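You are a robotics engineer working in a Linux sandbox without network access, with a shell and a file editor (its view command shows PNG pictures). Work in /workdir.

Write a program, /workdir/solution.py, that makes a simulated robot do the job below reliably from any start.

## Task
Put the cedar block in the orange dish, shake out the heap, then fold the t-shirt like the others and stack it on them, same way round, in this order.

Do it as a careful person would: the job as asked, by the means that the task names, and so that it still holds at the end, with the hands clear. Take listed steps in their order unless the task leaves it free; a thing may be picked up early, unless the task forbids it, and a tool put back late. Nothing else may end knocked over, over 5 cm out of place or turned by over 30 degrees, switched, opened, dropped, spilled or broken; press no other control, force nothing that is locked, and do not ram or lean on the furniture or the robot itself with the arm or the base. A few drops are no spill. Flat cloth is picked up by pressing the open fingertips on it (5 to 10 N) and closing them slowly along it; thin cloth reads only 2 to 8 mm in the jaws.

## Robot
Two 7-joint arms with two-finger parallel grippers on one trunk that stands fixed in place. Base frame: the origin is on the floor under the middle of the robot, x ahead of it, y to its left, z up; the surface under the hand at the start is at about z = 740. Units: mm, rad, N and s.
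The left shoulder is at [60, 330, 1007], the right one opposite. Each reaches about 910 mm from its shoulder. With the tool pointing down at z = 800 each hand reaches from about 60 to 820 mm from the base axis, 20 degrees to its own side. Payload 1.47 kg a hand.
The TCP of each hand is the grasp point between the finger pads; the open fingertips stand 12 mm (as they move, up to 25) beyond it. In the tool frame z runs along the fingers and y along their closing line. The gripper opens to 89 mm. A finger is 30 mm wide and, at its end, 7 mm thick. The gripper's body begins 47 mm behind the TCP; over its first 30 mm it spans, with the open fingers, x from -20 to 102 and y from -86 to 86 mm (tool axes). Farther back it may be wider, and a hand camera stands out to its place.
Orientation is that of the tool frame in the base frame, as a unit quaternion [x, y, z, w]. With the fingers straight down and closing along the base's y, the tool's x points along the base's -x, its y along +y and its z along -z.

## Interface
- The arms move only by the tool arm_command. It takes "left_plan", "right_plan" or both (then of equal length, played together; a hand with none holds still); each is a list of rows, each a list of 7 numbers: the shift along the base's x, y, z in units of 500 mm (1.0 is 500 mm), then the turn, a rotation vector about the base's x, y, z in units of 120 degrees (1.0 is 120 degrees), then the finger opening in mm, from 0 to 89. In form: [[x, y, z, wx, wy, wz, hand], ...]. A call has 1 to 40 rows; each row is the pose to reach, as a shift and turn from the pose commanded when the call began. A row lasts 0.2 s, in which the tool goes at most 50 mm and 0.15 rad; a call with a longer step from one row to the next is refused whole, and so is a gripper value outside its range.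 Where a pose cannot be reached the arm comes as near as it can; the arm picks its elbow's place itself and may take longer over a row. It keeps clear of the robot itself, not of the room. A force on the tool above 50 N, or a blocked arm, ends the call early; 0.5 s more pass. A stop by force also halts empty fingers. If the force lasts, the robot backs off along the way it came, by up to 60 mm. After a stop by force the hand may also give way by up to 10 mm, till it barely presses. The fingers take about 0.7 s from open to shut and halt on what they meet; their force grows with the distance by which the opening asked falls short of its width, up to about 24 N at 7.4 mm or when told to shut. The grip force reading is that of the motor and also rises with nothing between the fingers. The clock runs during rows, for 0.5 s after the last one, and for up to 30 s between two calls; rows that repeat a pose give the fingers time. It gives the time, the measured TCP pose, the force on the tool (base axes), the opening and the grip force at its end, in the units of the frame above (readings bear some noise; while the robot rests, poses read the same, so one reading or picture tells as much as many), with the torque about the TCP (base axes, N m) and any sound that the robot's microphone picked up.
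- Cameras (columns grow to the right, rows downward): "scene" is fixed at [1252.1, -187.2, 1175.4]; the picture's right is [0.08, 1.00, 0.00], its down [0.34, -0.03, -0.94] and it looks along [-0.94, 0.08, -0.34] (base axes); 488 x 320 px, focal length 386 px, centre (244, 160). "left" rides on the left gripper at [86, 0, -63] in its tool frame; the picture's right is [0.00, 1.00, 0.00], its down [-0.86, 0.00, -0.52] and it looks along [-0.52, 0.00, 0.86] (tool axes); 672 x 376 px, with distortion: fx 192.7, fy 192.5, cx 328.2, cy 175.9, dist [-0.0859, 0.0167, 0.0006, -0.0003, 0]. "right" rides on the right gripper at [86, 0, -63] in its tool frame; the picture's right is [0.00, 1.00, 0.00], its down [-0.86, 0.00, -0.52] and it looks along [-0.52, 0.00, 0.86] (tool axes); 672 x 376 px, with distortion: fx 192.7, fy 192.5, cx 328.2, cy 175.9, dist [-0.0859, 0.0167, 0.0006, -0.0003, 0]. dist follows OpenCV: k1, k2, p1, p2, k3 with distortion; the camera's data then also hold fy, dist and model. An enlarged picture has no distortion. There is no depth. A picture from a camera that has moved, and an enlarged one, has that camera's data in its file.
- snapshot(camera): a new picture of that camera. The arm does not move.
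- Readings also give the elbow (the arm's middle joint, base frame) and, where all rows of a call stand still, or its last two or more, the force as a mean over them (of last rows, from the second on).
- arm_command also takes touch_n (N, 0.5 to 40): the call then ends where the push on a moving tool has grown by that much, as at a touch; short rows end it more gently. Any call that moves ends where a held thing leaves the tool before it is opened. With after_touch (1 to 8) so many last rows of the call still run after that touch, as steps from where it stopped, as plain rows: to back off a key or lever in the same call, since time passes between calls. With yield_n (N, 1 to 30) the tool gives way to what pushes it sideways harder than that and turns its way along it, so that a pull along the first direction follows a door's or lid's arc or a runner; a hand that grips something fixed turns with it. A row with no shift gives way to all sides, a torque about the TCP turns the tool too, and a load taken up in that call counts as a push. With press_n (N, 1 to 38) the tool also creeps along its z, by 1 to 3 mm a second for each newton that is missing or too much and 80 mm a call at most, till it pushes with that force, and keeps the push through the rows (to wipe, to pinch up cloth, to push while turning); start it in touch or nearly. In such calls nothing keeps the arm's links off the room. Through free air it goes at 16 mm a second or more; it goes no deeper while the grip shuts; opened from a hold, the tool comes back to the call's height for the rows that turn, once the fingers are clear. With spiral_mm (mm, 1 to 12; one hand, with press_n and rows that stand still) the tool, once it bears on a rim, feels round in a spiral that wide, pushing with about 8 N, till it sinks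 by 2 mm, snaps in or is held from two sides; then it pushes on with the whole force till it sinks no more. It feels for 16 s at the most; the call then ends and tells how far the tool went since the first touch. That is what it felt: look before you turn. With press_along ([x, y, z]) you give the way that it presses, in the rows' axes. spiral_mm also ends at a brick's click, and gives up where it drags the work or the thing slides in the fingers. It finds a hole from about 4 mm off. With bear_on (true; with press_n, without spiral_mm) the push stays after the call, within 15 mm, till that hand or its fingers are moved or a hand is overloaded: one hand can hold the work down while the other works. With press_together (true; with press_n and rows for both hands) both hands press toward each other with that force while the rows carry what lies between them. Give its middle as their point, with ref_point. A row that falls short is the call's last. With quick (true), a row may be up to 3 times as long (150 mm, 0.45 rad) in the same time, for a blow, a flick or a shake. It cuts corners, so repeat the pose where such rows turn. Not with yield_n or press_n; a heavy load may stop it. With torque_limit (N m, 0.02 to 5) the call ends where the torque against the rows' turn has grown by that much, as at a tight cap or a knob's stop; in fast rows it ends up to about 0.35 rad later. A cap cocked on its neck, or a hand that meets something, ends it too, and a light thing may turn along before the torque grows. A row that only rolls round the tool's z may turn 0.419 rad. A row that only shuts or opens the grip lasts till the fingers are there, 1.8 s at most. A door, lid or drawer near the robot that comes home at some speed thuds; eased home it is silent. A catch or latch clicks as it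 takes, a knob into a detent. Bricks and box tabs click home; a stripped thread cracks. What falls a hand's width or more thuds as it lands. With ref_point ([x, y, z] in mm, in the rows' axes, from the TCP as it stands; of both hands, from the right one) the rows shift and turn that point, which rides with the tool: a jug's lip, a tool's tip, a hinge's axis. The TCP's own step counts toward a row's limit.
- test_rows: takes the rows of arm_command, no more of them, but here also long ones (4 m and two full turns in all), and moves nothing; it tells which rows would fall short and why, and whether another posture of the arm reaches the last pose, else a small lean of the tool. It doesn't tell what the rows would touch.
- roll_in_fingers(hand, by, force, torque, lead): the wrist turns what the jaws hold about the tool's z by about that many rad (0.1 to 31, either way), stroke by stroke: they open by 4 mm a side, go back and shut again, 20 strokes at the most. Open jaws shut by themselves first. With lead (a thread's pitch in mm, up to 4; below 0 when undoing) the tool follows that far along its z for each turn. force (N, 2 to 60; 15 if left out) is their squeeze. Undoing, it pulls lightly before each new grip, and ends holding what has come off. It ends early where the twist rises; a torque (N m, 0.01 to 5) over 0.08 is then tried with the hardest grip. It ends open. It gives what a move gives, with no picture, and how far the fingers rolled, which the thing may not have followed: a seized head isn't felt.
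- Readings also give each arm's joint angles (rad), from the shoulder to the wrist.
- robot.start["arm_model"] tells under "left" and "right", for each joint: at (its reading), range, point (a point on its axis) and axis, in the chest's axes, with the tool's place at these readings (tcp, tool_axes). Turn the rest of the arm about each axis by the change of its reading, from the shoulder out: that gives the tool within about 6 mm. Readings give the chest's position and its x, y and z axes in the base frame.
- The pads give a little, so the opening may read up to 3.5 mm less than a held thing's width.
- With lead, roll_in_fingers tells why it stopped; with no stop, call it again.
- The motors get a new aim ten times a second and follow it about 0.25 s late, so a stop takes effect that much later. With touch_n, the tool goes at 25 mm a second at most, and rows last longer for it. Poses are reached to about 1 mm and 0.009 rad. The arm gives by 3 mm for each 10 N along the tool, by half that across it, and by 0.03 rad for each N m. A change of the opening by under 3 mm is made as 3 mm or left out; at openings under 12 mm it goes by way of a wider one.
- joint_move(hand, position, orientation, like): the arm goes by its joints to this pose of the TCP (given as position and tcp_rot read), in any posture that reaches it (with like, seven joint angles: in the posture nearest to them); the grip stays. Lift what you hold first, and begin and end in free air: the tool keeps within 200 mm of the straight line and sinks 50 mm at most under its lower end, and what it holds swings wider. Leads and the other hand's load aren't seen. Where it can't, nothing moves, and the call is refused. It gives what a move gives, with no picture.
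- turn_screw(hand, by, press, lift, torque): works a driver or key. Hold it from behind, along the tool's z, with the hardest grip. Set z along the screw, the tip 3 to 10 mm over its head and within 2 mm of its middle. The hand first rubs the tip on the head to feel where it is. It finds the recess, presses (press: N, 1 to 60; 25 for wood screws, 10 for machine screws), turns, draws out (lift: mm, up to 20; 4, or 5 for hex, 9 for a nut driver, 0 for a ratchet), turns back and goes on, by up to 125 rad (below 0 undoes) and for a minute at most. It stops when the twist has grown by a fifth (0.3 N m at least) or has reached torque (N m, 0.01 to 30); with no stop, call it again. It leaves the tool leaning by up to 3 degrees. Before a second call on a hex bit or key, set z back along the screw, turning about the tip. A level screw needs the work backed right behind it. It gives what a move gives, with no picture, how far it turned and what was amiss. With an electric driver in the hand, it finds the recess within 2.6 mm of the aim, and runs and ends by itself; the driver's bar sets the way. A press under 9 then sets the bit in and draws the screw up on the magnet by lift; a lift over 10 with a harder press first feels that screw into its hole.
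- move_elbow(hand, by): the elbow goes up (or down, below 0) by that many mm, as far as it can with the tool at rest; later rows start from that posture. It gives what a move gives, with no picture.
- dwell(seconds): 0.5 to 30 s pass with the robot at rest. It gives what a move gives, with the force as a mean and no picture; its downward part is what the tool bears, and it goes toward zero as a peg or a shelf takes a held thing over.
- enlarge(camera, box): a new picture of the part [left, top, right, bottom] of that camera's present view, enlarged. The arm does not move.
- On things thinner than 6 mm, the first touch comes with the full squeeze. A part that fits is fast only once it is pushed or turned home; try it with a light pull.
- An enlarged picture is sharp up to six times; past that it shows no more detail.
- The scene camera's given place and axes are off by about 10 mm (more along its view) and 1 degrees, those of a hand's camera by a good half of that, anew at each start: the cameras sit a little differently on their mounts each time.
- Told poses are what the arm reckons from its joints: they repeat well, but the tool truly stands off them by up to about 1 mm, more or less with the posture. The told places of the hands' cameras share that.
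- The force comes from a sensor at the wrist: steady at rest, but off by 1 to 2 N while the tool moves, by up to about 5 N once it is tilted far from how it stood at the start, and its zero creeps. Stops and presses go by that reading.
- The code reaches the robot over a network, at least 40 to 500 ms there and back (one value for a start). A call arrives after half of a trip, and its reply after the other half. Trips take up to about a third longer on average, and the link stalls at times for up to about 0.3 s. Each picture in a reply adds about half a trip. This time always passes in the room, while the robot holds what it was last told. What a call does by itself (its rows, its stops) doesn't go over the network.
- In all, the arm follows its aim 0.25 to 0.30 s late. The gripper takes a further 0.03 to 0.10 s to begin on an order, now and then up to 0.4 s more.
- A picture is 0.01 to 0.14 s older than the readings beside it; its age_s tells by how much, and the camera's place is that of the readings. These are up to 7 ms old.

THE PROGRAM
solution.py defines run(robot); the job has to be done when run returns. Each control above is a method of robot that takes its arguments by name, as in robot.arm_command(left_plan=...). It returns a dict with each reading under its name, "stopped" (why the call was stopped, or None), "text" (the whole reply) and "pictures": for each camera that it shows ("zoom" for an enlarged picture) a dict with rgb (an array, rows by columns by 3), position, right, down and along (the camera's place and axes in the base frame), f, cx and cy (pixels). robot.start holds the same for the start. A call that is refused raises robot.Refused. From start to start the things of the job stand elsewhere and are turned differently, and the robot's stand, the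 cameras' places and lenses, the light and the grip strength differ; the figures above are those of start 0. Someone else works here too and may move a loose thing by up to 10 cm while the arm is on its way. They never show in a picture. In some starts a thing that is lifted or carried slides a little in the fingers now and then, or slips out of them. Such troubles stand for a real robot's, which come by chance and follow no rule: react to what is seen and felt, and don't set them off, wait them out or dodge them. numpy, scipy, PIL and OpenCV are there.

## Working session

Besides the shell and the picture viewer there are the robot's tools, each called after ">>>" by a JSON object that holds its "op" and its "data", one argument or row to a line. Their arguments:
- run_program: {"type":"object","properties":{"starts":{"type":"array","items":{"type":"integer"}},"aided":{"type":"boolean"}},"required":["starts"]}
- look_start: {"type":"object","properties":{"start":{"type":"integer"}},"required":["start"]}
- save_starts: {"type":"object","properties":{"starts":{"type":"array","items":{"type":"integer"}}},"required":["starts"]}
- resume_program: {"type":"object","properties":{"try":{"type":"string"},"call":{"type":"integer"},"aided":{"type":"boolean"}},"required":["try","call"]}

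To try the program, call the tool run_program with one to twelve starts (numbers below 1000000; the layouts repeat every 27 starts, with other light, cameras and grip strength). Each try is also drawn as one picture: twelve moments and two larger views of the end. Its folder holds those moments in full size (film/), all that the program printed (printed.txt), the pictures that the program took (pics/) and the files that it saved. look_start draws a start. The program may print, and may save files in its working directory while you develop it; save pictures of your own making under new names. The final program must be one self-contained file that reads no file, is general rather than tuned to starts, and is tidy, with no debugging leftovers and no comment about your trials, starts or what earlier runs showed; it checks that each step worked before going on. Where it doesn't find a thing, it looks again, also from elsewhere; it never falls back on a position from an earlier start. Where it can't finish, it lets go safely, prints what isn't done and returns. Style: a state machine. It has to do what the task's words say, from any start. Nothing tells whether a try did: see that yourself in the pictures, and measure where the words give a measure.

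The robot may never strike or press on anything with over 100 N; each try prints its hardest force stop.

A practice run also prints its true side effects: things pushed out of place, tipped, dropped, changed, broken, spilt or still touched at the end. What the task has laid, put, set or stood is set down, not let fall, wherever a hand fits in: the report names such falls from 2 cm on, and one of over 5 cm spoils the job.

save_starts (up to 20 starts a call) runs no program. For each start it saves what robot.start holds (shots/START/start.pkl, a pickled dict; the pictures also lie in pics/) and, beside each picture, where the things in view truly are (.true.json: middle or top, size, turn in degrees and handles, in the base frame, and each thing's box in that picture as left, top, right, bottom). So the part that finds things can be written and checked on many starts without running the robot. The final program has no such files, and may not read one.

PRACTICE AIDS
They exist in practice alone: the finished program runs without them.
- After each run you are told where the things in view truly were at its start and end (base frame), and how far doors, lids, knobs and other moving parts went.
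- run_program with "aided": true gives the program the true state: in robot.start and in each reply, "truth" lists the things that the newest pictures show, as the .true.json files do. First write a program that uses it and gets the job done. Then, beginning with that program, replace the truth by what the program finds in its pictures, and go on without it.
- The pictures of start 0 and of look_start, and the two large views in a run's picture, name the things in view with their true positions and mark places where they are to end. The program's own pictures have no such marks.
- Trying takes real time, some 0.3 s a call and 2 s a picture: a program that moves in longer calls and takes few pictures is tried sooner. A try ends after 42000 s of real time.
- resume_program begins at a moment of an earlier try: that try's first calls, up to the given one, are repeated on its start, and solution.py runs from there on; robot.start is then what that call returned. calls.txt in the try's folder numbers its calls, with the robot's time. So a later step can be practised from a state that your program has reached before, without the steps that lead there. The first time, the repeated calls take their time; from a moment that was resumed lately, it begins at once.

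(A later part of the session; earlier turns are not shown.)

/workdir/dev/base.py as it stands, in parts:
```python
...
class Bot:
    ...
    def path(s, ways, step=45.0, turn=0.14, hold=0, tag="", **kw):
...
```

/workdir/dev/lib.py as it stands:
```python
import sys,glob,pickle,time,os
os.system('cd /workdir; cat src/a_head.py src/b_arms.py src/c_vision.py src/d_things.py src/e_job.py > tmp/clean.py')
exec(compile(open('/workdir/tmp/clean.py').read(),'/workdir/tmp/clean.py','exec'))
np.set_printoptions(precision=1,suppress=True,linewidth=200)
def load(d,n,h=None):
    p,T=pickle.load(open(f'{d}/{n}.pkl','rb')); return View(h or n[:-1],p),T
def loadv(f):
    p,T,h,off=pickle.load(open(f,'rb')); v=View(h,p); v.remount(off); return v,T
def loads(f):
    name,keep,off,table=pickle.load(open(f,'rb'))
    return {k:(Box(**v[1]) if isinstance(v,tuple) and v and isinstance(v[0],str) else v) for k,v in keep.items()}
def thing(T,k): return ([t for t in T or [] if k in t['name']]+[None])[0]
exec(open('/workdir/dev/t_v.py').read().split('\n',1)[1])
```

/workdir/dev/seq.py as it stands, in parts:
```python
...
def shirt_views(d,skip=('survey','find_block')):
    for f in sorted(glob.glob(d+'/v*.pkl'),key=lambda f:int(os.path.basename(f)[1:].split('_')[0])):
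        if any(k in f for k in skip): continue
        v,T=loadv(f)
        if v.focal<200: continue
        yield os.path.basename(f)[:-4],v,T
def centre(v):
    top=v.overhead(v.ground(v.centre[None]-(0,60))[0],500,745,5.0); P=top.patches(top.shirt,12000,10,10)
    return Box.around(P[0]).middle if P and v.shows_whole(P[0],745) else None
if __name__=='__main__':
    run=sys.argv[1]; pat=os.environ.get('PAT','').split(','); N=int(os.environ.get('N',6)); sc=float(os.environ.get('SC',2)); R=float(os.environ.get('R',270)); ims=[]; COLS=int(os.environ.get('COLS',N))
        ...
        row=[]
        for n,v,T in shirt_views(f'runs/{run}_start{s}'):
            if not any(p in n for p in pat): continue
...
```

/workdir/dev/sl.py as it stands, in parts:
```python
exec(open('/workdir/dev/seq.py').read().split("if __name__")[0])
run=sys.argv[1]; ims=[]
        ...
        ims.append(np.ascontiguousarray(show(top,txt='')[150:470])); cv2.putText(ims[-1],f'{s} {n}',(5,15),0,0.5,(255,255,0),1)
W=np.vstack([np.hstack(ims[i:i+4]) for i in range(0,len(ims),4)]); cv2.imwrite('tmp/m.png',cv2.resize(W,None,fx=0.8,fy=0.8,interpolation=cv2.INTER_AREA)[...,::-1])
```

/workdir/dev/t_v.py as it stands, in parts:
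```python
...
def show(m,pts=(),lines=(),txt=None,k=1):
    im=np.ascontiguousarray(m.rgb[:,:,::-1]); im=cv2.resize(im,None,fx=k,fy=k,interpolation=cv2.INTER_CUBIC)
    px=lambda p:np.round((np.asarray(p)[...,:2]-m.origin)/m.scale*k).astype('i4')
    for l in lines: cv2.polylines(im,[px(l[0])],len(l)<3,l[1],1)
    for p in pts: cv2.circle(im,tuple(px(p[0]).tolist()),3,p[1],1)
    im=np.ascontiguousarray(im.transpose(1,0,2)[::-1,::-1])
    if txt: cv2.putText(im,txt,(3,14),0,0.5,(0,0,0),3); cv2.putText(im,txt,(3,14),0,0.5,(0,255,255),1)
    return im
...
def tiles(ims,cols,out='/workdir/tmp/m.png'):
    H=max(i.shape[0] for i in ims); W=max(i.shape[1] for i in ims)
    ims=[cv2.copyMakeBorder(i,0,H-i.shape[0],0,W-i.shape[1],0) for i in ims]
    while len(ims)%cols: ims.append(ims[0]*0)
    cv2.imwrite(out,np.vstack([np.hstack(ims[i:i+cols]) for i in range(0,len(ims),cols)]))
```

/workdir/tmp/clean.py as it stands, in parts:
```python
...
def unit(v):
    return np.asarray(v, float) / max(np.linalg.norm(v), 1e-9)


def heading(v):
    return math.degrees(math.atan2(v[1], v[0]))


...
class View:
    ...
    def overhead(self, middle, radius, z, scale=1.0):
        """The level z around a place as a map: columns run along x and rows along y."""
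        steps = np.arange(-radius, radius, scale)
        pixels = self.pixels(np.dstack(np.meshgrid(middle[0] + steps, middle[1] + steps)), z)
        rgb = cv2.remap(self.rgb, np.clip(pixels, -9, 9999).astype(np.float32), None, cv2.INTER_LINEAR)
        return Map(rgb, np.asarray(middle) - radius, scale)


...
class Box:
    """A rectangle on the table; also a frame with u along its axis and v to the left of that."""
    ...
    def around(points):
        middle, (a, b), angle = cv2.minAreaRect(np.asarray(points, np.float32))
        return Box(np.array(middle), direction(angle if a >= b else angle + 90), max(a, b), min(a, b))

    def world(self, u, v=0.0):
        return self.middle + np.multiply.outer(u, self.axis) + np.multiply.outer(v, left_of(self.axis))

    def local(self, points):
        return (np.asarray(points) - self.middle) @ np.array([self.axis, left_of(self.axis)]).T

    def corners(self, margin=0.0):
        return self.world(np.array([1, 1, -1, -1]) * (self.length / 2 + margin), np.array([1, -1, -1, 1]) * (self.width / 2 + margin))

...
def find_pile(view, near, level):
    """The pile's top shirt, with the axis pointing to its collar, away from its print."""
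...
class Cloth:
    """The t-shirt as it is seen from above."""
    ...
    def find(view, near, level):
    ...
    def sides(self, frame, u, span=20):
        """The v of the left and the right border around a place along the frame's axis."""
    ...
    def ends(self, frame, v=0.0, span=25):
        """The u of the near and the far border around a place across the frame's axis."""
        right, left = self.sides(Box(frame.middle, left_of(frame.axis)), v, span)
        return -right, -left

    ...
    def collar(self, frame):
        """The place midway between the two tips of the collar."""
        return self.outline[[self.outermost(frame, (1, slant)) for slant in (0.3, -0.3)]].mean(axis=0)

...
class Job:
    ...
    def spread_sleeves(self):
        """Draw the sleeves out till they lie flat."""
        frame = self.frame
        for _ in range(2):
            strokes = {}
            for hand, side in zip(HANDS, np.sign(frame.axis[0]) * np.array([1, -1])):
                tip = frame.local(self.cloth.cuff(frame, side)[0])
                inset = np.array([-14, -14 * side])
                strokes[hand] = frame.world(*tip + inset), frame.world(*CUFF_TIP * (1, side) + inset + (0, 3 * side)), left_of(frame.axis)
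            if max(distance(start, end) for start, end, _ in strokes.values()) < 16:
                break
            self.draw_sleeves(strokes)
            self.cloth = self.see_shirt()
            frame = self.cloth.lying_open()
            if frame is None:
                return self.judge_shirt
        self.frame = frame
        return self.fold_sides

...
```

View /workdir/tmp/m1.png

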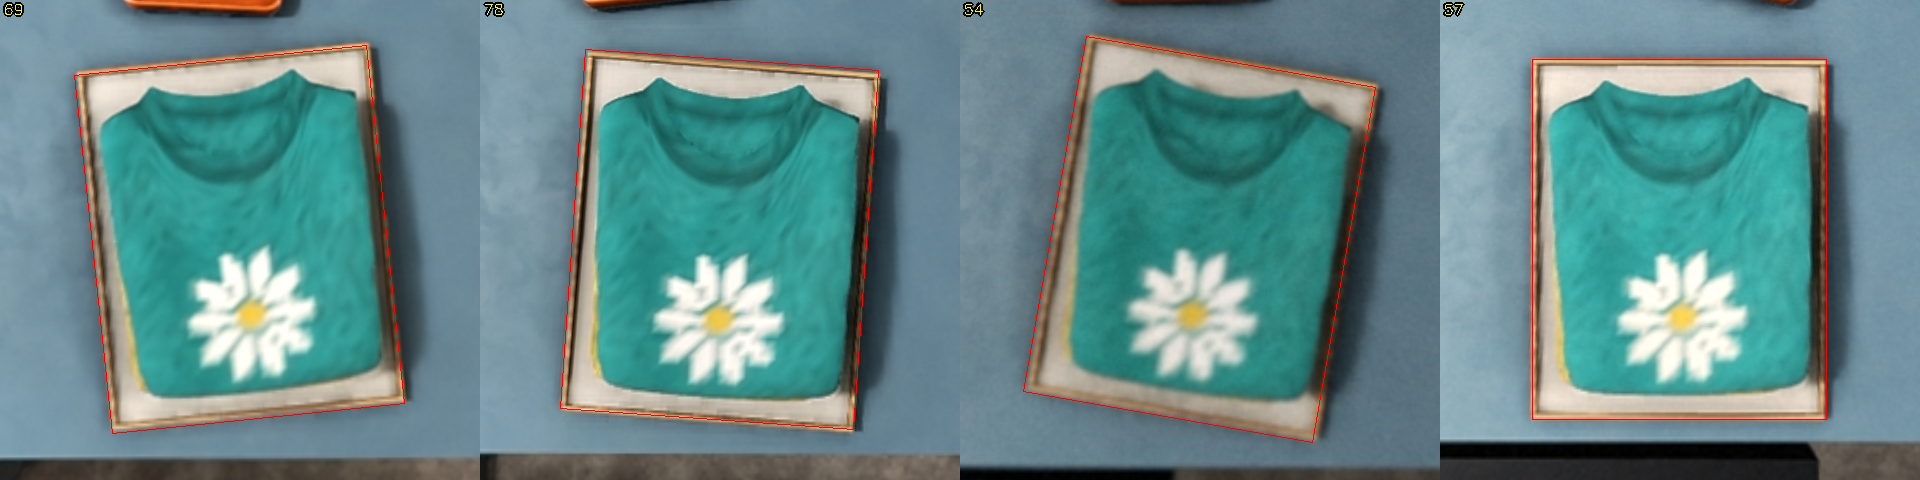

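```bash
cd /workdir; cat > dev/strip.py <<'E'
exec(open('/workdir/dev/seq.py').read().split("if __name__")[0])
run=sys.argv[1]; ims=[]
for s in sys.argv[2:]:
    d=f'runs/{run}_start{s}'; F=sorted(glob.glob(d+'/s*_fold_sides.state'))
    if not F: continue
    fr=loads(F[-1])['frame']; n0=int(os.path.basename(F[-1])[1:3])
    V=[x for x in shirt_views(d) if 'fold_sides' in x[0] and int(x[0][1:3])>n0 and centre(x[1]) is not None]
    for n,v,T in V:
        c=Cloth.find(v,centre(v),750); col=c.collar(fr); f2=Box(fr.middle,unit(col-fr.middle))
        print(s,n,'collar',fr.local(col).round(),'sides',[tuple(int(x) for x in c.sides(f2,u,12)) for u in (25,120,210,290,350,385)],'hem',[int(c.ends(f2,v,10)[0]) for v in (60,0,-60)],'z',thing(T,'pink')['top_z'])
    for n,v,T in V[1::2]:
        top=v.overhead(fr.world(220),250,750,1.1); im=top.rgb.copy()
        cv2.polylines(im,[np.round((Box(fr.world(220),fr.axis,440,186).corners()-top.origin)/top.scale).astype('i4')],True,(255,255,0),1); top.rgb=im
        ims.append(show(top,txt=f'{s}')[:,60:-90])
W=np.vstack([np.hstack(ims[i:i+6]) for i in range(0,len(ims)-5,6)]); cv2.imwrite('tmp/m.png',W)
E
python3 dev/strip.py 019 54 57 69 78 80 63
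```

```text
54 v32_fold_sides collar [430.   7.] sides [(151, -74), (158, -99), (155, -133), (215, -233), (169, -164), (116, -114)] hem [3, -1, -3] z 770.0
54 v33_fold_sides collar [428.   4.] sides [(152, -74), (158, -96), (157, -101), (215, -105), (169, -106), (116, -97)] hem [2, 0, 0] z 766.0
54 v34_fold_sides collar [428.   5.] sides [(76, -90), (96, -100), (118, -100), (212, -104), (154, -102), (113, -96)] hem [-4, -2, -1] z 767.0
54 v35_fold_sides collar [427.  -2.] sides [(79, -89), (86, -99), (90, -102), (94, -105), (92, -105), (90, -96)] hem [-1, -1, 0] z 777.0
57 v32_fold_sides collar [425.  -2.] sides [(168, -62), (168, -101), (165, -141), (230, -235), (204, -158), (135, -110)] hem [2, 0, 16] z 767.0
57 v33_fold_sides collar [423.  -6.] sides [(168, -59), (170, -80), (167, -92), (230, -96), (218, -108), (141, -101)] hem [1, 0, 30] z 776.0
57 v34_fold_sides collar [424.  -3.] sides [(73, -94), (88, -97), (114, -96), (222, -97), (164, -109), (122, -106)] hem [-6, -2, 0] z 776.0
57 v35_fold_sides collar [413. -28.] sides [(76, -92), (91, -98), (97, -102), (98, -105), (100, -112), (100, -95)] hem [-7, -4, -1] z 776.0
69 v32_fold_sides collar [426.  -4.] sides [(158, -74), (162, -97), (163, -138), (231, -224), (186, -164), (130, -112)] hem [1, 1, -4] z 771.0
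69 v33_fold_sides collar [423.  -9.] sides [(159, -71), (164, -82), (165, -86), (234, -96), (187, -107), (131, -101)] hem [1, 0, 1] z 774.0
69 v34_fold_sides collar [421.  -4.] sides [(57, -110), (87, -105), (137, -97), (217, -101), (154, -109), (111, -105)] hem [33, -7, -2] z 773.0
69 v35_fold_sides collar [420.  -4.] sides [(61, -110), (73, -108), (84, -106), (96, -106), (103, -111), (103, -109)] hem [28, -4, -2] z 772.0
78 v34_fold_sides collar [423.  -2.] sides [(152, -67), (157, -99), (159, -140), (225, -227), (185, -155), (122, -104)] hem [2, 0, 11] z 775.0
78 v35_fold_sides collar [421.  -8.] sides [(153, -66), (159, -82), (162, -82), (229, -91), (183, -103), (123, -90)] hem [1, 0, 13] z 776.0
78 v36_fold_sides collar [419.  -2.] sides [(62, -85), (86, -93), (104, -88), (204, -97), (156, -105), (114, -93)] hem [20, -5, -4] z 774.0
78 v37_fold_sides collar [418.  -0.] sides [(59, -85), (71, -94), (83, -94), (88, -99), (88, -106), (88, -94)] hem [48, -4, -3] z 780.0
80 v34_fold_sides collar [425.   8.] sides [(165, -65), (163, -96), (157, -142), (211, -229), (176, -158), (115, -110)] hem [0, -5, 16] z 770.0
80 v35_fold_sides collar [424.   8.] sides [(165, -62), (162, -83), (158, -93), (209, -99), (178, -102), (114, -95)] hem [0, -4, 18] z 777.0
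80 v36_fold_sides collar [423.   9.] sides [(59, -95), (79, -100), (100, -97), (206, -101), (149, -102), (104, -94)] hem [28, -8, -4] z 777.0
80 v37_fold_sides collar [416. -21.] sides [(64, -91), (84, -99), (93, -100), (95, -102), (90, -101), (83, -86)] hem [15, -9, -6] z 778.0
63 v35_fold_sides collar [430.   2.] sides [(159, -70), (162, -89), (158, -140), (220, -223), (199, -142), (143, -100)] hem [4, 0, 1] z 773.0
63 v36_fold_sides collar [428.   9.] sides [(159, -71), (163, -88), (157, -93), (210, -92), (206, -90), (146, -84)] hem [4, 0, -1] z 773.0
63 v37_fold_sides collar [427.  17.] sides [(71, -93), (95, -99), (116, -96), (217, -97), (178, -96), (132, -88)] hem [-1, -3, -3] z 773.0
63 v38_fold_sides collar [418. -10.] sides [(75, -89), (93, -98), (96, -98), (96, -100), (95, -99), (100, -81)] hem [-7, -6, -5] z 774.0
```

View /workdir/tmp/m.png

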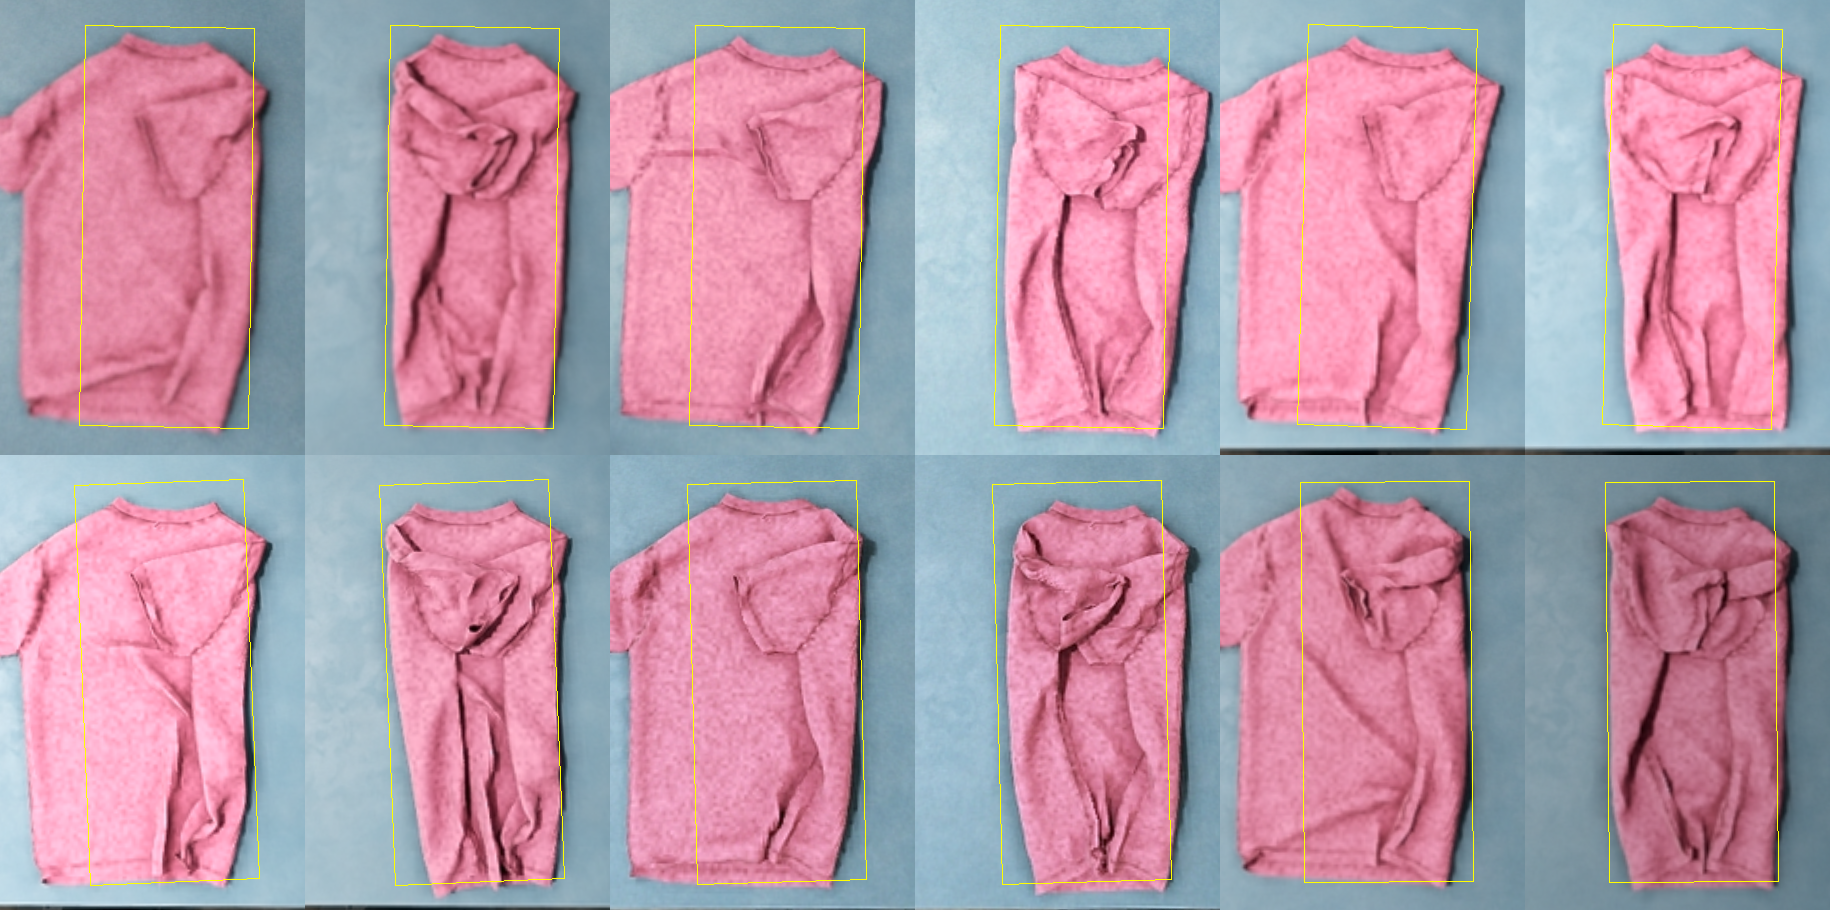

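```bash
cd /workdir; sed -n '/== lay_flat/,/== turn_over/p' runs/019_start57/log.txt | cut -c1-200; echo; sed -n '/== fold_in_half/,/== turn_over/p' runs/019_start67/log.txt | cut -c1-280; python3 - <<'E'
exec(open('/workdir/dev/lib.py').read())
for s in (54,57,67,58,63,68,76,80,69,78):
    f=sorted(glob.glob(f'runs/019_start{s}/v*_turn_over.pkl'))[0]; v,T=loadv(f); t=thing(T,'teal'); tr=thing(T,'tray')
    p=find_pile(v,np.array(t['centre'][:2]),786)
    print(s,p.local(t['centre'][:2]).round(1),round(t['yaw']+90-heading(p.axis),1),round(p.length),round(p.width),'tray',p.local(tr['centre'][:2]).round(1),round(tr['yaw']+90-heading(p.axis),1))
E
```

```text
== lay_flat t=116.1 R1356 calls=58
  t=119.8 R1365 l[450,268,900,94,0,0,40] w40.0 F[0,0,0] J[-0.5,-0.2,0.6] r[474,-11,900,-86,0,0,40] w40.0 F[0,0,0] J[0.1,0.3,0.6] 
  t=121.5 R1369 l[449,266,783,94,0,0,40] w40.0 F[0,0,0] J[-0.5,0.1,0.6] r[474,-11,783,-86,0,0,40] w40.0 F[0,0,-1] J[0.1,0.5,0.6] 
  t=123.2 R1385 l[450,268,743,94,0,0,40] w40.0 F[0,0,0] J[-0.5,0.2,0.6] r[474,-12,744,-86,0,0,40] w40.0 F[0,0,0] J[0.2,0.5,0.5] 
  t=126.8 R1493 l[451,268,742,94,0,0,0] w2.5 F[-2,0,8] J[-0.5,0.2,0.6] r[474,-11,742,-86,0,0,0] w2.8 F[-2,0,7] J[0.2,0.5,0.5] 
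  t=130.9 R1612 l[594,178,1212,90,13,-4,0] w2.0 F[0,0,0] J[-0.2,0.3,0.7] r[594,-99,1210,-90,15,6,0] w2.8 F[-1,0,-1] J[0.0,0.3,0.6] 
  t=133.0 R1692 l[596,180,1208,90,13,-4,0] w2.0 F[1,0,-2] J[-0.3,0.3,0.8] r[597,-100,1207,-90,14,6,0] w2.5 F[0,0,-3] J[0.0,0.3,0.6] 
  t=138.9 R1865 l[262,176,750,90,1,0,0] w2.0 F[0,0,1] J[-0.1,-0.4,0.9] r[262,-97,750,-90,0,0,0] w2.5 F[0,0,1] J[0.1,-0.1,0.8] 
  t=141.8 R1940 l[214,176,795,90,1,0,22] w22.0 F[0,0,0] J[0.4,-0.8,0.5] r[213,-97,795,-90,0,0,22] w22.5 F[0,0,0] J[0.3,-0.5,0.8] 
== judge_shirt t=141.8 R1940 calls=66
  t=144.5 R1951 r[300,-540,1130,-200,0,0,89] w88.8 F[0,0,0] J[-0.6,-0.5,-0.1] 
  t=147.2 R1958 l[393,41,1194,180,14,0,89] w88.8 F[0,0,0] J[-0.4,-0.4,0.9] 
  view v28_judge_shirt left {'own_corners': [[237.0, -113.0, 754.0], [242.0, 185.0, 754.0], [587.0, 239.0, 746.0], [576.0, -113.0, 747.0]], 'neck': [660.0, 36.0, 742.0], 'lies_open': 0.9, 'top_z': 767
== spread_sleeves t=147.2 R1961 calls=69
  t=149.4 R1966 l[393,40,1194,180,14,0,89] w88.8 F[0,0,0] J[-0.4,-0.4,0.9] 
  t=151.9 R1975 l[393,40,1194,180,14,0,89] w88.8 F[0,0,0] J[0.8,-0.2,0.0] r[300,-540,1130,-200,0,0,89] w88.8 F[0,0,0] J[-0.6,-0.5,-0.1] 
  t=155.4 R1987 l[565,254,900,179,0,0,40] w39.5 F[0,0,0] J[0.5,0.2,-0.4] r[561,-125,900,-181,0,0,40] w40.0 F[0,0,0] J[-0.1,0.3,0.6] 
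  t=157.8 R1994 l[566,255,783,179,0,0,40] w39.5 F[0,0,0] J[0.5,0.4,-0.4] r[562,-124,782,-181,0,0,40] w40.0 F[0,0,0] J[-0.0,0.5,0.5] 
  t=159.3 R2015 l[567,254,743,179,0,0,40] w39.5 F[0,0,3] J[0.5,0.5,-0.3] r[562,-125,743,-181,0,0,40] w40.0 F[-1,-1,4] J[-0.0,0.6,0.5] 
  t=162.8 R2124 l[568,252,743,179,0,0,0] w2.5 F[0,-2,7] J[0.5,0.5,-0.3] r[563,-122,744,-180,0,0,0] w3.2 F[0,2,7] J[-0.0,0.6,0.5] 
  t=164.6 R2179 l[553,260,743,179,0,0,0] w2.5 F[-1,0,2] J[0.5,0.4,-0.3] r[548,-184,743,-181,0,0,0] w3.2 F[0,1,3] J[-0.1,0.5,0.4] 
  t=167.9 R2262 l[552,298,786,179,0,0,22] w22.5 F[0,0,0] J[0.4,0.3,-0.4] r[547,-222,785,-181,0,0,22] w22.0 F[0,0,0] J[-0.2,0.4,0.5] 
  t=170.7 R2269 r[299,-540,1130,-200,0,0,89] w88.8 F[0,0,0] J[-0.6,-0.5,-0.1] 
  t=173.3 R2277 l[380,46,1194,180,14,0,89] w88.8 F[0,0,0] J[0.7,-0.2,0.1] 
  view v30_spread_sleeves left {'own_corners': [[240.0, -113.0, 753.0], [246.0, 184.0, 754.0], [572.0, 275.0, 752.0], [560.0, -206.0, 742.0]], 'neck': [647.0, 34.0, 742.0], 'lies_open': 0.95, 'top_z':
== fold_sides t=173.3 R2280 calls=80
  t=176.7 R2289 l[300,540,1130,200,0,0,89] w88.8 F[0,0,0] J[0.5,-0.8,-0.7] 
  t=179.5 R2296 r[255,-111,900,-181,0,0,40] w39.5 F[0,0,0] J[-0.2,-1.0,0.9] 
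  t=181.1 R2301 r[255,-111,782,-181,0,0,40] w39.5 F[0,0,0] J[-0.3,-0.8,1.3] 
  t=182.8 R2317 r[255,-110,742,-181,0,0,40] w39.5 F[0,0,3] J[-0.5,-0.7,1.5] 
  t=187.6 R2454 r[256,-109,743,-180,0,0,0] w3.2 F[0,1,7] J[-0.5,-0.7,1.5] 
  t=189.8 R2514 r[258,-5,748,-185,-2,-20,0] w3.2 F[0,0,1] J[-0.8,-0.9,1.9] 
  t=192.1 R2568 r[263,44,793,-185,-2,-20,22] w22.0 F[1,0,0] J[-0.9,-0.9,1.8] 
  t=193.7 R2575 r[263,44,950,-185,-2,-20,22] w22.0 F[0,0,0] J[-0.8,-0.7,1.6] 
  t=197.0 R2587 l[300,540,1130,200,0,0,89] w88.8 F[0,0,0] J[0.5,-0.8,-0.7] r[263,44,949,-185,-2,-20,22] w22.0 F[1,1,1] J[1.1,0.1,0.1] 
  t=199.2 R2593 r[386,36,1196,-180,14,0,89] w88.8 F[-1,0,0] J[0.9,0.0,0.0] 
  view v32_fold_sides right {'own_corners': [[265.0, 42.0, 761.0], [248.0, 208.0, 750.0], [572.0, 275.0, 752.0], [525.0, -197.0, 751.0]], 'neck': [646.0, 32.0, 742.0], 'lies_open': 0.86, 'top_z': 767.
  t=202.4 R2602 r[494,-177,898,-223,0,0,40] w40.0 F[0,0,0] J[0.6,0.0,-0.3] 
  t=204.0 R2606 r[497,-176,782,-223,0,0,40] w40.0 F[0,0,0] J[0.7,0.2,-0.3] 
  t=205.7 R2623 r[496,-177,742,-223,0,0,40] w40.0 F[0,0,1] J[0.6,0.3,-0.3] 
  t=208.8 R2699 r[498,-176,742,-223,1,1,0] w4.0 F[1,0,6] J[0.6,0.3,-0.3] 
  t=212.1 R2792 r[553,37,751,-157,8,-19,0] w3.5 F[0,0,0] J[0.8,0.8,-0.1] 
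  t=214.3 R2848 r[534,81,796,-157,8,-19,22] w21.5 F[0,0,0] J[0.9,0.8,-0.1] 
  t=217.0 R2856 r[392,55,1194,-180,14,0,89] w88.5 F[-1,0,0] J[1.0,0.1,-0.1] 
  view v33_fold_sides right {'own_corners': [[267.0, 47.0, 755.0], [248.0, 208.0, 750.0], [579.0, 274.0, 749.0], [576.0, 60.0, 755.0]], 'neck': [644.0, 29.0, 742.0], 'lies_open': 0.73, 'top_z': 776.0}
  t=220.7 R2869 r[300,-540,1130,-200,0,0,89] w88.5 F[0,0,0] J[0.7,-0.9,-0.7] 
  t=223.1 R2876 l[262,201,900,178,0,0,40] w39.5 F[0,0,0] J[0.8,-0.8,-0.2] 
  t=224.6 R2880 l[262,201,783,178,0,0,40] w39.5 F[0,0,0] J[0.7,-0.5,-0.2] 
  t=226.3 R2896 l[262,202,742,178,0,0,40] w39.5 F[0,0,2] J[0.7,-0.3,-0.2] 
  t=229.7 R2981 l[264,200,742,178,1,0,0] w2.5 F[0,0,7] J[0.7,-0.3,-0.2] 
  t=231.9 R3034 l[260,73,747,182,-1,20,0] w2.5 F[0,0,1] J[0.9,0.2,0.1] 
  t=234.2 R3082 l[261,25,792,182,-1,20,22] w21.5 F[0,0,0] J[0.9,0.2,0.2] 
  t=237.2 R3092 l[387,82,1192,180,14,0,89] w88.8 F[0,0,1] J[0.8,-0.3,-0.0] 
  view v34_fold_sides left {'own_corners': [[260.0, 9.0, 753.0], [254.0, 31.0, 757.0], [534.0, 255.0, 750.0], [575.0, 61.0, 755.0]], 'neck': [643.0, 31.0, 742.0], 'lies_open': 0.63, 'top_z': 776.0}
  t=241.1 R3103 l[506,236,901,206,0,0,40] w40.0 F[0,0,0] J[0.6,0.0,-0.4] 
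  t=242.6 R3108 l[507,237,782,206,0,0,40] w40.0 F[0,0,0] J[0.5,0.2,-0.3] 
  t=244.3 R3126 l[506,236,742,206,0,0,40] w40.0 F[0,0,1] J[0.5,0.3,-0.3] 
  t=247.5 R3241 l[508,235,742,207,1,0,0] w3.2 F[0,-1,7] J[0.5,0.3,-0.3] 
  t=251.3 R3355 l[553,31,752,155,8,19,0] w3.2 F[0,0,1] J[0.8,0.7,-0.2] 
  t=253.6 R3415 l[532,-12,797,155,8,19,22] w22.0 F[0,0,0] J[0.9,0.6,-0.2] 
  t=256.8 R3424 l[396,54,1194,180,14,0,89] w88.8 F[0,0,1] J[1.0,-0.2,-0.1] 
  view v35_fold_sides left {'own_corners': [[256.0, 11.0, 753.0], [256.0, 28.0, 754.0], [557.0, -20.0, 770.0], [563.0, 37.0, 752.0]], 'neck': [631.0, 6.0, 742.0], 'lies_open': 0.52, 'top_z': 776.0}
== fold_in_half t=256.8 R3427 calls=116
  t=260.5 R3436 l[235,97,900,265,0,0,40] w40.0 F[0,0,1] J[0.8,-0.6,0.1] r[231,-32,900,-275,0,0,40] w40.5 F[0,0,0] J[0.5,-0.4,0.5] 
  t=262.1 R3440 l[234,97,783,265,0,0,40] w40.0 F[0,0,0] J[0.8,-0.3,0.2] r[230,-32,784,-275,0,0,40] w40.5 F[0,0,0] J[0.5,-0.1,0.6] 
  t=263.7 R3461 l[235,96,743,265,0,0,40] w40.5 F[0,0,2] J[0.7,-0.1,0.2] r[232,-31,745,-275,0,0,40] w40.5 F[0,-2,5] J[0.4,0.0,0.6] 
  t=272.1 R3838 l[236,95,743,265,0,0,0] w4.5 F[0,0,9] J[0.7,-0.1,0.2] r[234,-30,746,-275,0,1,0] w2.5 F[2,0,7] J[0.4,0.0,0.6] 
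  t=276.6 R3967 l[586,70,762,265,0,0,0] w2.5 F[0,0,1] J[0.5,0.6,-0.0] r[574,-61,763,-275,0,0,0] w2.0 F[0,0,0] J[0.2,0.6,0.3] 
  t=279.8 R4036 l[634,66,808,265,0,0,22] w21.5 F[0,0,0] J[0.5,0.7,-0.0] r[622,-66,808,-275,0,0,22] w22.0 F[0,0,0] J[0.2,0.7,0.3] 
  t=282.1 R4041 l[640,135,878,265,0,0,22] w21.5 F[0,0,0] J[0.4,0.5,-0.1] r[616,-136,878,-275,0,0,22] w22.0 F[0,0,0] J[0.1,0.5,0.3] 
== turn_over t=282.1 R4041 calls=123

== fold_in_half t=251.3 R3259 calls=120
  t=255.2 R3270 l[272,-1,900,280,0,0,40] w39.8 F[0,0,1] J[0.5,-0.2,0.5] r[298,-126,900,-260,0,0,40] w40.2 F[0,0,0] J[-0.0,-0.6,0.7] 
  t=256.8 R3275 l[272,0,783,279,0,0,40] w39.8 F[0,0,0] J[0.5,0.0,0.5] r[300,-125,784,-260,0,0,40] w40.2 F[0,0,0] J[-0.1,-0.3,0.9] 
  t=258.3 R3297 l[274,-1,746,280,0,0,40] w40.2 F[1,1,8] J[0.5,0.2,0.5] r[300,-126,744,-261,0,0,40] w40.6 F[0,-1,4] J[-0.2,-0.1,1.0] 
  t=270.9 R3817 l[274,-2,746,280,1,0,0] w0.0 F[2,0,7] J[0.5,0.2,0.5] r[301,-124,744,-260,1,0,0] w3.1 F[0,0,7] J[-0.2,-0.1,1.0] 
  t=274.7 R3935 l[272,0,788,280,0,0,22] w21.8 F[0,0,0] J[0.5,0.0,0.5] r[299,-126,788,-261,0,0,22] w21.8 F[0,0,0] J[-0.1,-0.3,0.9] 
  t=276.0 R3938 l[257,68,857,280,0,0,22] w21.8 F[0,-1,0] J[0.5,-0.4,0.4] r[314,-195,858,-261,0,0,22] w21.8 F[0,0,0] J[-0.1,-0.6,0.6] 
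  t=278.5 R3945 l[300,541,1131,200,0,0,89] w88.9 F[0,0,0] J[0.7,-0.9,-0.7] 
  t=280.8 R3951 r[423,-19,1194,-180,14,0,89] w88.9 F[0,0,0] J[0.1,-0.1,0.7] 
  view v38_fold_in_half right {'own_corners': [[282.0, -65.0, 746.0], [296.0, -46.0, 751.0], [602.0, -18.0, 779.0], [587.0, 8.0, 753.0]], 'neck': [674.0, 23.0, 742.0], 'lies_open': 0.52, 'top_z': 781.0}
== fold_in_half t=280.8 R3953 calls=129
  t=284.3 R3961 l[265,-2,900,279,0,0,40] w40.2 F[0,-1,0] J[0.5,-0.2,0.5] r[293,-128,900,-261,0,0,40] w40.2 F[0,0,0] J[0.0,-0.6,0.7] 
  t=286.1 R3966 l[266,-1,783,279,0,0,40] w40.2 F[0,0,0] J[0.5,0.0,0.5] r[292,-127,783,-260,0,0,40] w40.2 F[0,0,0] J[-0.1,-0.3,0.9] 
  t=287.6 R3986 l[267,-2,745,280,0,0,40] w40.6 F[0,0,5] J[0.5,0.2,0.5] r[294,-128,743,-261,0,0,40] w40.2 F[0,-1,4] J[-0.3,-0.1,1.0] 
  t=295.5 R4232 l[268,-3,746,280,0,0,0] w7.0 F[1,0,7] J[0.5,0.2,0.5] r[296,-126,744,-261,0,0,0] w8.2 F[1,1,7] J[-0.3,-0.1,1.0] 
  t=300.1 R4389 l[614,70,764,280,0,0,0] w2.7 F[0,0,1] J[0.3,0.7,0.2] r[635,-60,764,-260,0,0,0] w3.9 F[0,0,1] J[-0.0,0.9,0.6] 
  t=302.4 R4456 l[661,79,809,280,0,0,22] w21.4 F[0,0,0] J[0.3,0.8,0.2] r[683,-52,810,-260,0,0,22] w21.8 F[0,0,0] J[0.1,1.0,0.6] 
  t=303.9 R4461 l[650,148,878,280,0,0,22] w21.4 F[0,0,0] J[0.1,0.6,0.2] r[695,-121,879,-260,0,0,22] w21.8 F[0,0,0] J[-0.0,0.9,0.6] 
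== turn_over t=303.9 R4461 calls=136
54 [0.1 2.5] -0.6 214 180 tray [-3.4  6.1] -2.6
57 [0.8 0.7] -1.9 217 179 tray [-2.   3.8] -2.9
67 [-1.2  3.7] -1.1 215 179 tray [-3.9  6.2] -3.1
58 [1.5 3. ] -1.0 215 180 tray [-1.5  6. ] -2.0
63 [1.8 1.7] -0.2 216 181 tray [-1.4  5.5] -1.2
68 [0.6 0.2] -0.9 216 180 tray [-1.8  3.7] -1.9
76 [1.5 0. ] 0.0 215 180 tray [-1.5  3. ] -1.0
80 [-1.7  0.5] -2.5 217 178 tray [-4.2  3.2] -3.5
69 [0.4 1.3] -0.1 215 179 tray [-3.3  3.8] -1.1
78 [3.  1.7] -2.0 216 178 tray [-0.1  5.6] -3.0
```

```bash
cd /workdir; cat > dev/pk.py <<'E'
exec(open('/workdir/dev/seq.py').read().split("if __name__")[0])
run=sys.argv[1]; ims=[]; pat=os.environ.get('PAT','turn,stack').split(','); N=int(os.environ.get('N',2))
for s in sys.argv[2:]:
    k=0
    for n,v,T in shirt_views(f'runs/{run}_start{s}'):
        if not any(p in n for p in pat) or centre(v) is None or k>=N: continue
        c=Cloth.find(v,centre(v),752); b=Box.around(c.outline); k+=1
        ims.append(show(v.overhead(b.middle,150,752,0.8),txt=f"{s} {n[:8]} {b.length:.0f}x{b.width:.0f} z{thing(T,'pink')['top_z'] if T else 0:.0f}"))
tiles(ims,int(os.environ.get('COLS',5)))
E
python3 dev/pk.py 019 54 57; cp tmp/m.png tmp/m1.png; N=1 COLS=3 python3 dev/pk.py 019 69 80 63 78 76 67; python3 -c "
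import cv2,numpy as np
a=cv2.imread('tmp/m1.png');b=cv2.imread('tmp/m.png');w=max(a.shape[1],b.shape[1])
cv2.imwrite('tmp/m.png',np.vstack([np.pad(x,((0,0),(0,w-x.shape[1]),(0,0))) for x in (a,b)]))"
```

```text
(no output)
```

View /workdir/tmp/m.png

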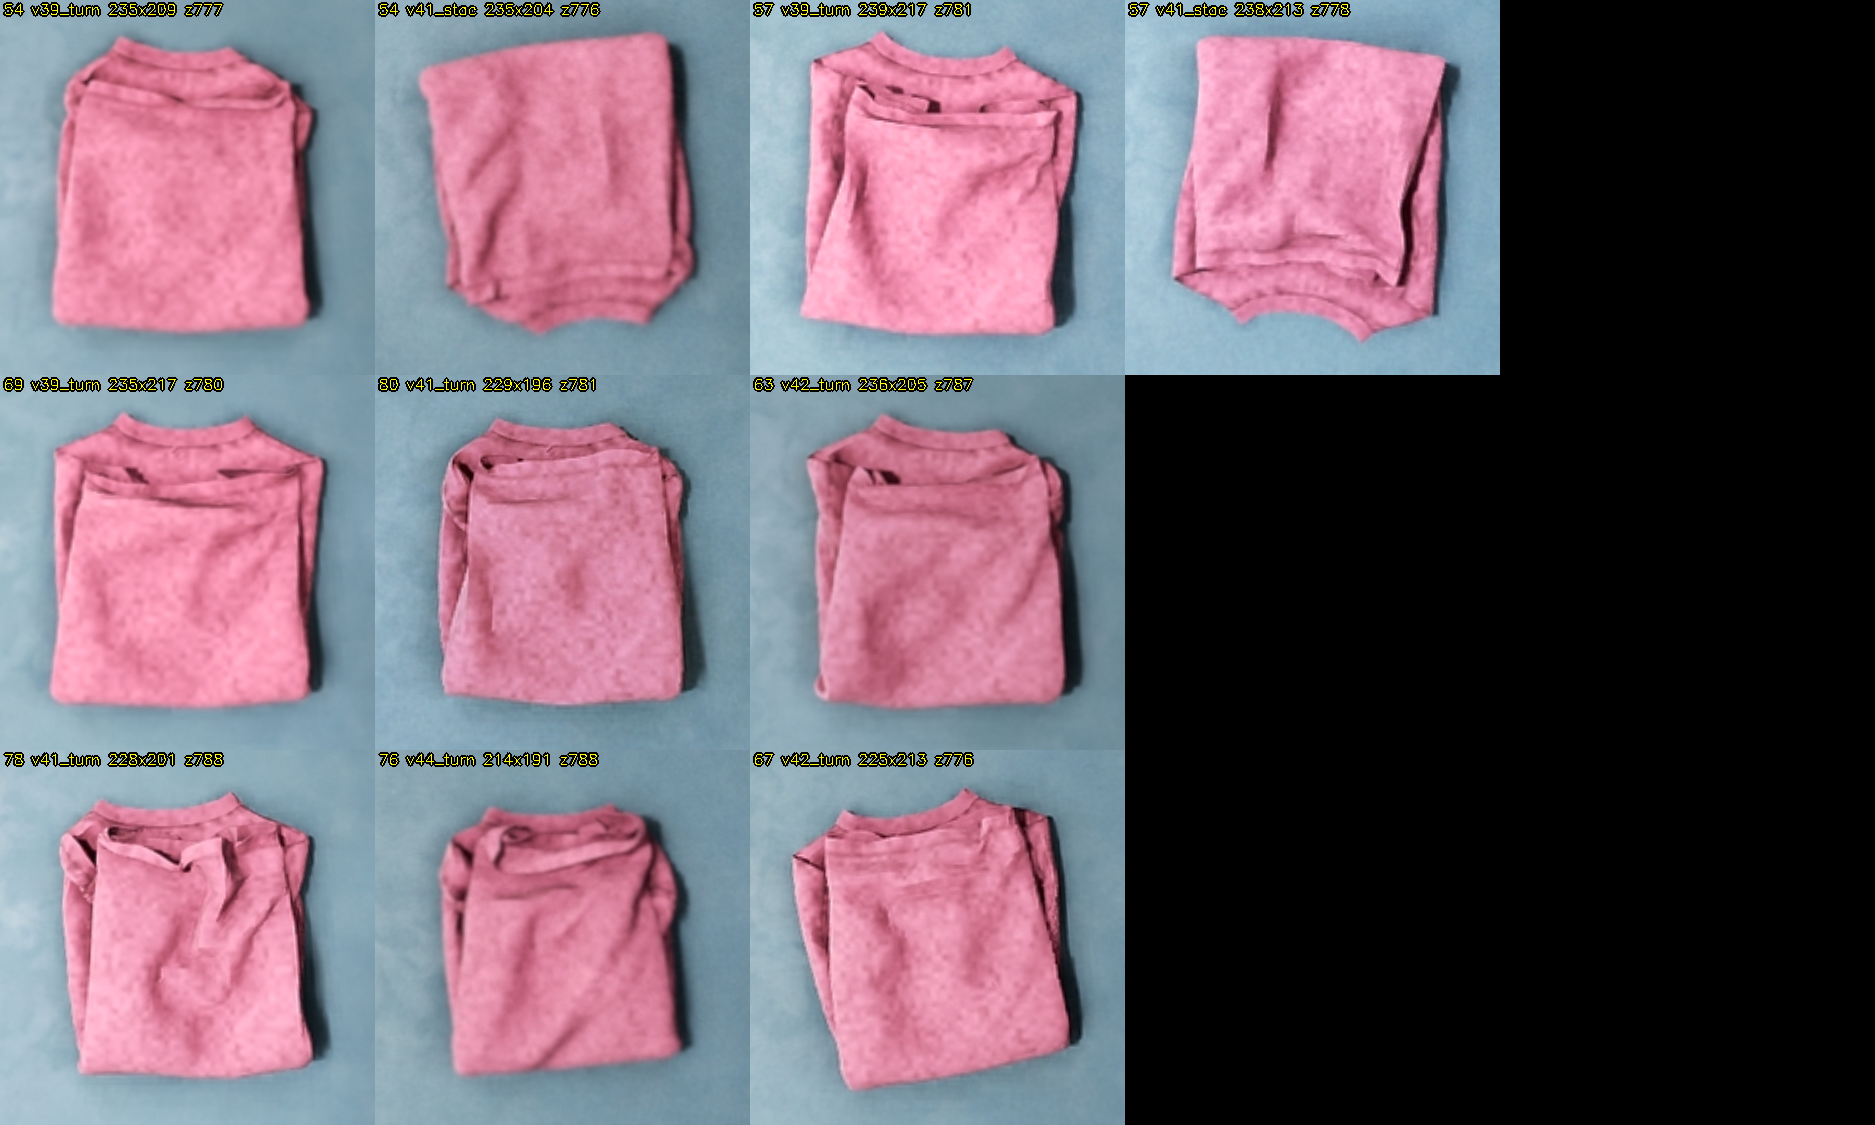

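```bash
cd /workdir; sed -n '/== shake_out/,/== spread/p' runs/019_start76/log.txt | cut -c1-330;  sed -n '/== fold_in_half/,/== turn/p' runs/019_start76/log.txt | cut -c1-330; grep -c "out of reach" runs/019_*/log.txt; grep -n "Sound\|sound" runs/019_*/log.txt | cut -c1-60,150-400 | head
```

```text
== shake_out t=124.3 R943 calls=63
  t=128.4 R1099 l[533,561,1076,270,0,0,0] w3.6 F[0,0,0] J[1.8,-0.3,-2.1] r[532,199,1071,-90,14,16,0] w2.9 F[0,0,0] J[0.9,0.5,-0.0] 
  t=132.1 R1208 l[533,620,1076,270,0,0,0] w3.6 F[0,-2,0] J[1.9,-0.5,-2.2] r[532,140,1071,-90,14,16,0] w2.9 F[0,3,0] J[0.8,0.3,-0.0] stopped in row 14 (right hand): the force on the tool changed by as much as
  t=133.2 R1241 l[564,616,1077,270,0,0,0] w3.6 F[0,-1,0] J[2.0,-0.6,-2.2] r[565,145,1078,-90,13,12,0] w2.9 F[0,2,2] J[0.8,0.5,-0.0] 
  t=135.2 R1307 l[563,616,1078,270,0,0,0] w3.6 F[-2,-1,0] J[2.0,-0.5,-2.2] r[565,144,1103,-90,15,14,0] w2.9 F[-3,0,9] J[0.8,0.5,-0.0] 
  t=140.1 R1448 l[238,615,758,270,0,0,0] w3.6 F[0,-1,0] J[1.1,0.1,-2.1] r[240,150,743,-90,-1,-1,0] w2.9 F[4,1,16] J[1.1,0.5,0.1] 
  t=144.2 R1548 l[209,614,803,270,0,0,22] w21.6 F[0,0,0] J[1.2,0.4,-2.3] r[208,145,777,-90,-2,-2,22] w22.1 F[0,0,0] J[1.2,0.4,0.1] 
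== judge_shirt t=144.2 R1548 calls=69
  t=147.5 R1557 r[300,-540,1131,-200,0,0,89] w88.9 F[0,0,0] J[0.4,-0.7,-0.7] 
  t=149.0 R1561 l[209,614,950,270,0,0,22] w21.6 F[0,0,0] J[1.3,0.6,-2.5] 
  t=154.7 R1580 l[209,614,950,270,0,0,22] w21.6 F[0,0,0] J[-1.8,-0.6,0.6] r[300,-540,1131,-200,0,0,89] w88.9 F[0,0,0] J[0.4,-0.7,-0.7] 
  t=157.2 R1588 l[313,380,1194,180,14,0,89] w88.9 F[0,0,0] J[-1.1,-0.9,0.3] 
  view v29_judge_shirt left {'own_corners': [[526.0, 196.0, 742.0], [524.0, 515.0, 752.0], [229.0, 601.0, 751.0], [213.0, 138.0, 741.0]], 'neck': [302.0, 369.0, 742.0], 'lies_open': 0.75, 'top_z': 772.0}
== lay_flat t=157.2 R1590 calls=74
  t=161.9 R1603 l[521,496,899,90,0,0,40] w40.0 F[0,0,0] J[-0.9,0.1,0.6] r[524,221,900,-90,3,9,40] w40.3 F[0,0,0] J[0.9,0.8,-0.2] 
  t=164.2 R1610 l[521,496,784,90,0,0,40] w40.0 F[0,0,0] J[-0.9,0.4,0.6] r[522,222,785,-90,0,6,40] w40.3 F[0,0,0] J[1.0,1.0,-0.2] 
  t=166.5 R1652 l[521,496,743,90,0,0,40] w40.0 F[0,0,0] J[-0.9,0.4,0.5] r[523,222,743,-90,0,6,40] w40.3 F[0,0,0] J[0.9,1.1,-0.2] 
  t=170.4 R1784 l[522,497,742,90,0,0,0] w3.6 F[-2,0,7] J[-0.9,0.5,0.5] r[523,223,743,-90,0,6,0] w2.3 F[-1,0,7] J[0.9,1.1,-0.2] 
  t=174.1 R1882 l[595,508,1212,90,13,4,0] w3.1 F[0,0,0] J[-0.8,0.3,0.6] r[594,238,1209,-90,34,36,0] w2.3 F[0,0,0] J[1.0,0.5,-0.3] 
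  t=176.8 R1945 l[594,509,1209,90,13,4,0] w3.1 F[0,0,0] J[-0.9,0.3,0.8] r[595,238,1206,-90,34,36,0] w2.3 F[0,0,0] J[1.0,0.5,-0.3] 
  t=183.4 R2115 l[265,511,747,90,0,0,0] w3.1 F[1,0,3] J[-1.1,-0.2,0.5] r[263,240,749,-90,0,0,0] w2.3 F[0,0,0] J[1.4,0.7,-0.2] 
  t=187.2 R2180 l[217,510,793,90,0,0,22] w22.4 F[0,0,0] J[-0.7,-0.6,-0.3] r[215,240,794,-90,0,0,22] w22.4 F[0,0,0] J[1.5,0.6,-0.2] 
== judge_shirt t=187.2 R2180 calls=82
  t=188.3 R2183 r[216,240,797,-90,0,0,89] w22.4 F[0,0,0] J[1.5,0.6,-0.2]  right hand out of reach, approached as far as the arm can: row 1 (row 1: the arm would meet the other arm; short by 104.0 mm and 0.0 rad)
  t=189.9 R2187 r[216,240,797,-90,0,0,89] w88.9 F[0,0,0] J[1.5,0.6,-0.2]  right hand out of reach, approached as far as the arm can: row 1 (row 1: the arm would meet the other arm; short by 103.0 mm and 0.0 rad)
  t=192.6 R2193 l[393,376,1193,180,14,0,89] w88.9 F[0,0,0] J[-0.6,-0.6,0.3] 
  view v32_judge_shirt left {'own_corners': [[262.0, 224.0, 750.0], [238.0, 529.0, 747.0], [561.0, 612.0, 750.0], [567.0, 230.0, 741.0]], 'neck': [672.0, 397.0, 743.0], 'lies_open': 0.89, 'top_z': 769.0}
== spread_sleeves t=192.6 R2195 calls=86
== fold_in_half t=284.0 R3417 calls=131
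  t=288.7 R3427 l[261,438,900,267,0,0,40] w40.0 F[0,0,0] J[0.0,-1.0,-0.5] r[260,310,899,-273,0,0,40] w40.3 F[0,0,0] J[1.1,0.8,0.3] 
  t=291.2 R3435 l[260,438,783,267,0,0,40] w40.0 F[0,0,0] J[-0.0,-0.7,-0.6] r[257,311,784,-273,0,0,40] w40.3 F[0,0,0] J[1.1,0.9,0.3] 
  t=292.9 R3461 l[260,439,743,267,0,0,40] w40.0 F[0,1,2] J[0.0,-0.4,-0.7] r[260,311,745,-273,0,0,40] w40.3 F[0,-1,3] J[1.1,0.9,0.3] 
  t=296.5 R3686 l[261,440,744,267,0,0,0] w3.6 F[1,0,6] J[-0.0,-0.4,-0.7] r[260,313,745,-273,0,1,0] w4.4 F[1,0,7] J[1.1,1.0,0.3] 
  t=300.8 R3846 l[608,417,764,267,0,0,0] w3.6 F[0,0,0] J[0.3,0.6,-0.5] r[601,287,760,-273,20,22,0] w3.6 F[0,0,2] J[0.8,1.2,0.2] 
  t=303.2 R3927 l[656,415,809,267,0,0,22] w21.6 F[0,0,0] J[0.2,0.6,-0.5] r[649,284,805,-273,26,29,22] w21.6 F[0,0,0] J[0.7,1.2,0.2] 
  t=305.3 R3934 l[659,485,879,267,0,0,22] w21.6 F[0,0,0] J[0.1,0.6,-0.5] r[646,214,877,-273,26,29,22] w21.6 F[0,0,0] J[0.6,0.8,0.2] 
== turn_over t=305.3 R3934 calls=138
runs/019_start54/log.txt:3
runs/019_start57/log.txt:3
runs/019_start58/log.txt:3
runs/019_start62/log.txt:0
runs/019_start63/log.txt:1
runs/019_start65/log.txt:2
runs/019_start67/log.txt:5
runs/019_start68/log.txt:0
runs/019_start69/log.txt:0
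runs/019_start76/log.txt:19
runs/019_start78/log.txt:0
runs/019_start80/log.txt:3
```

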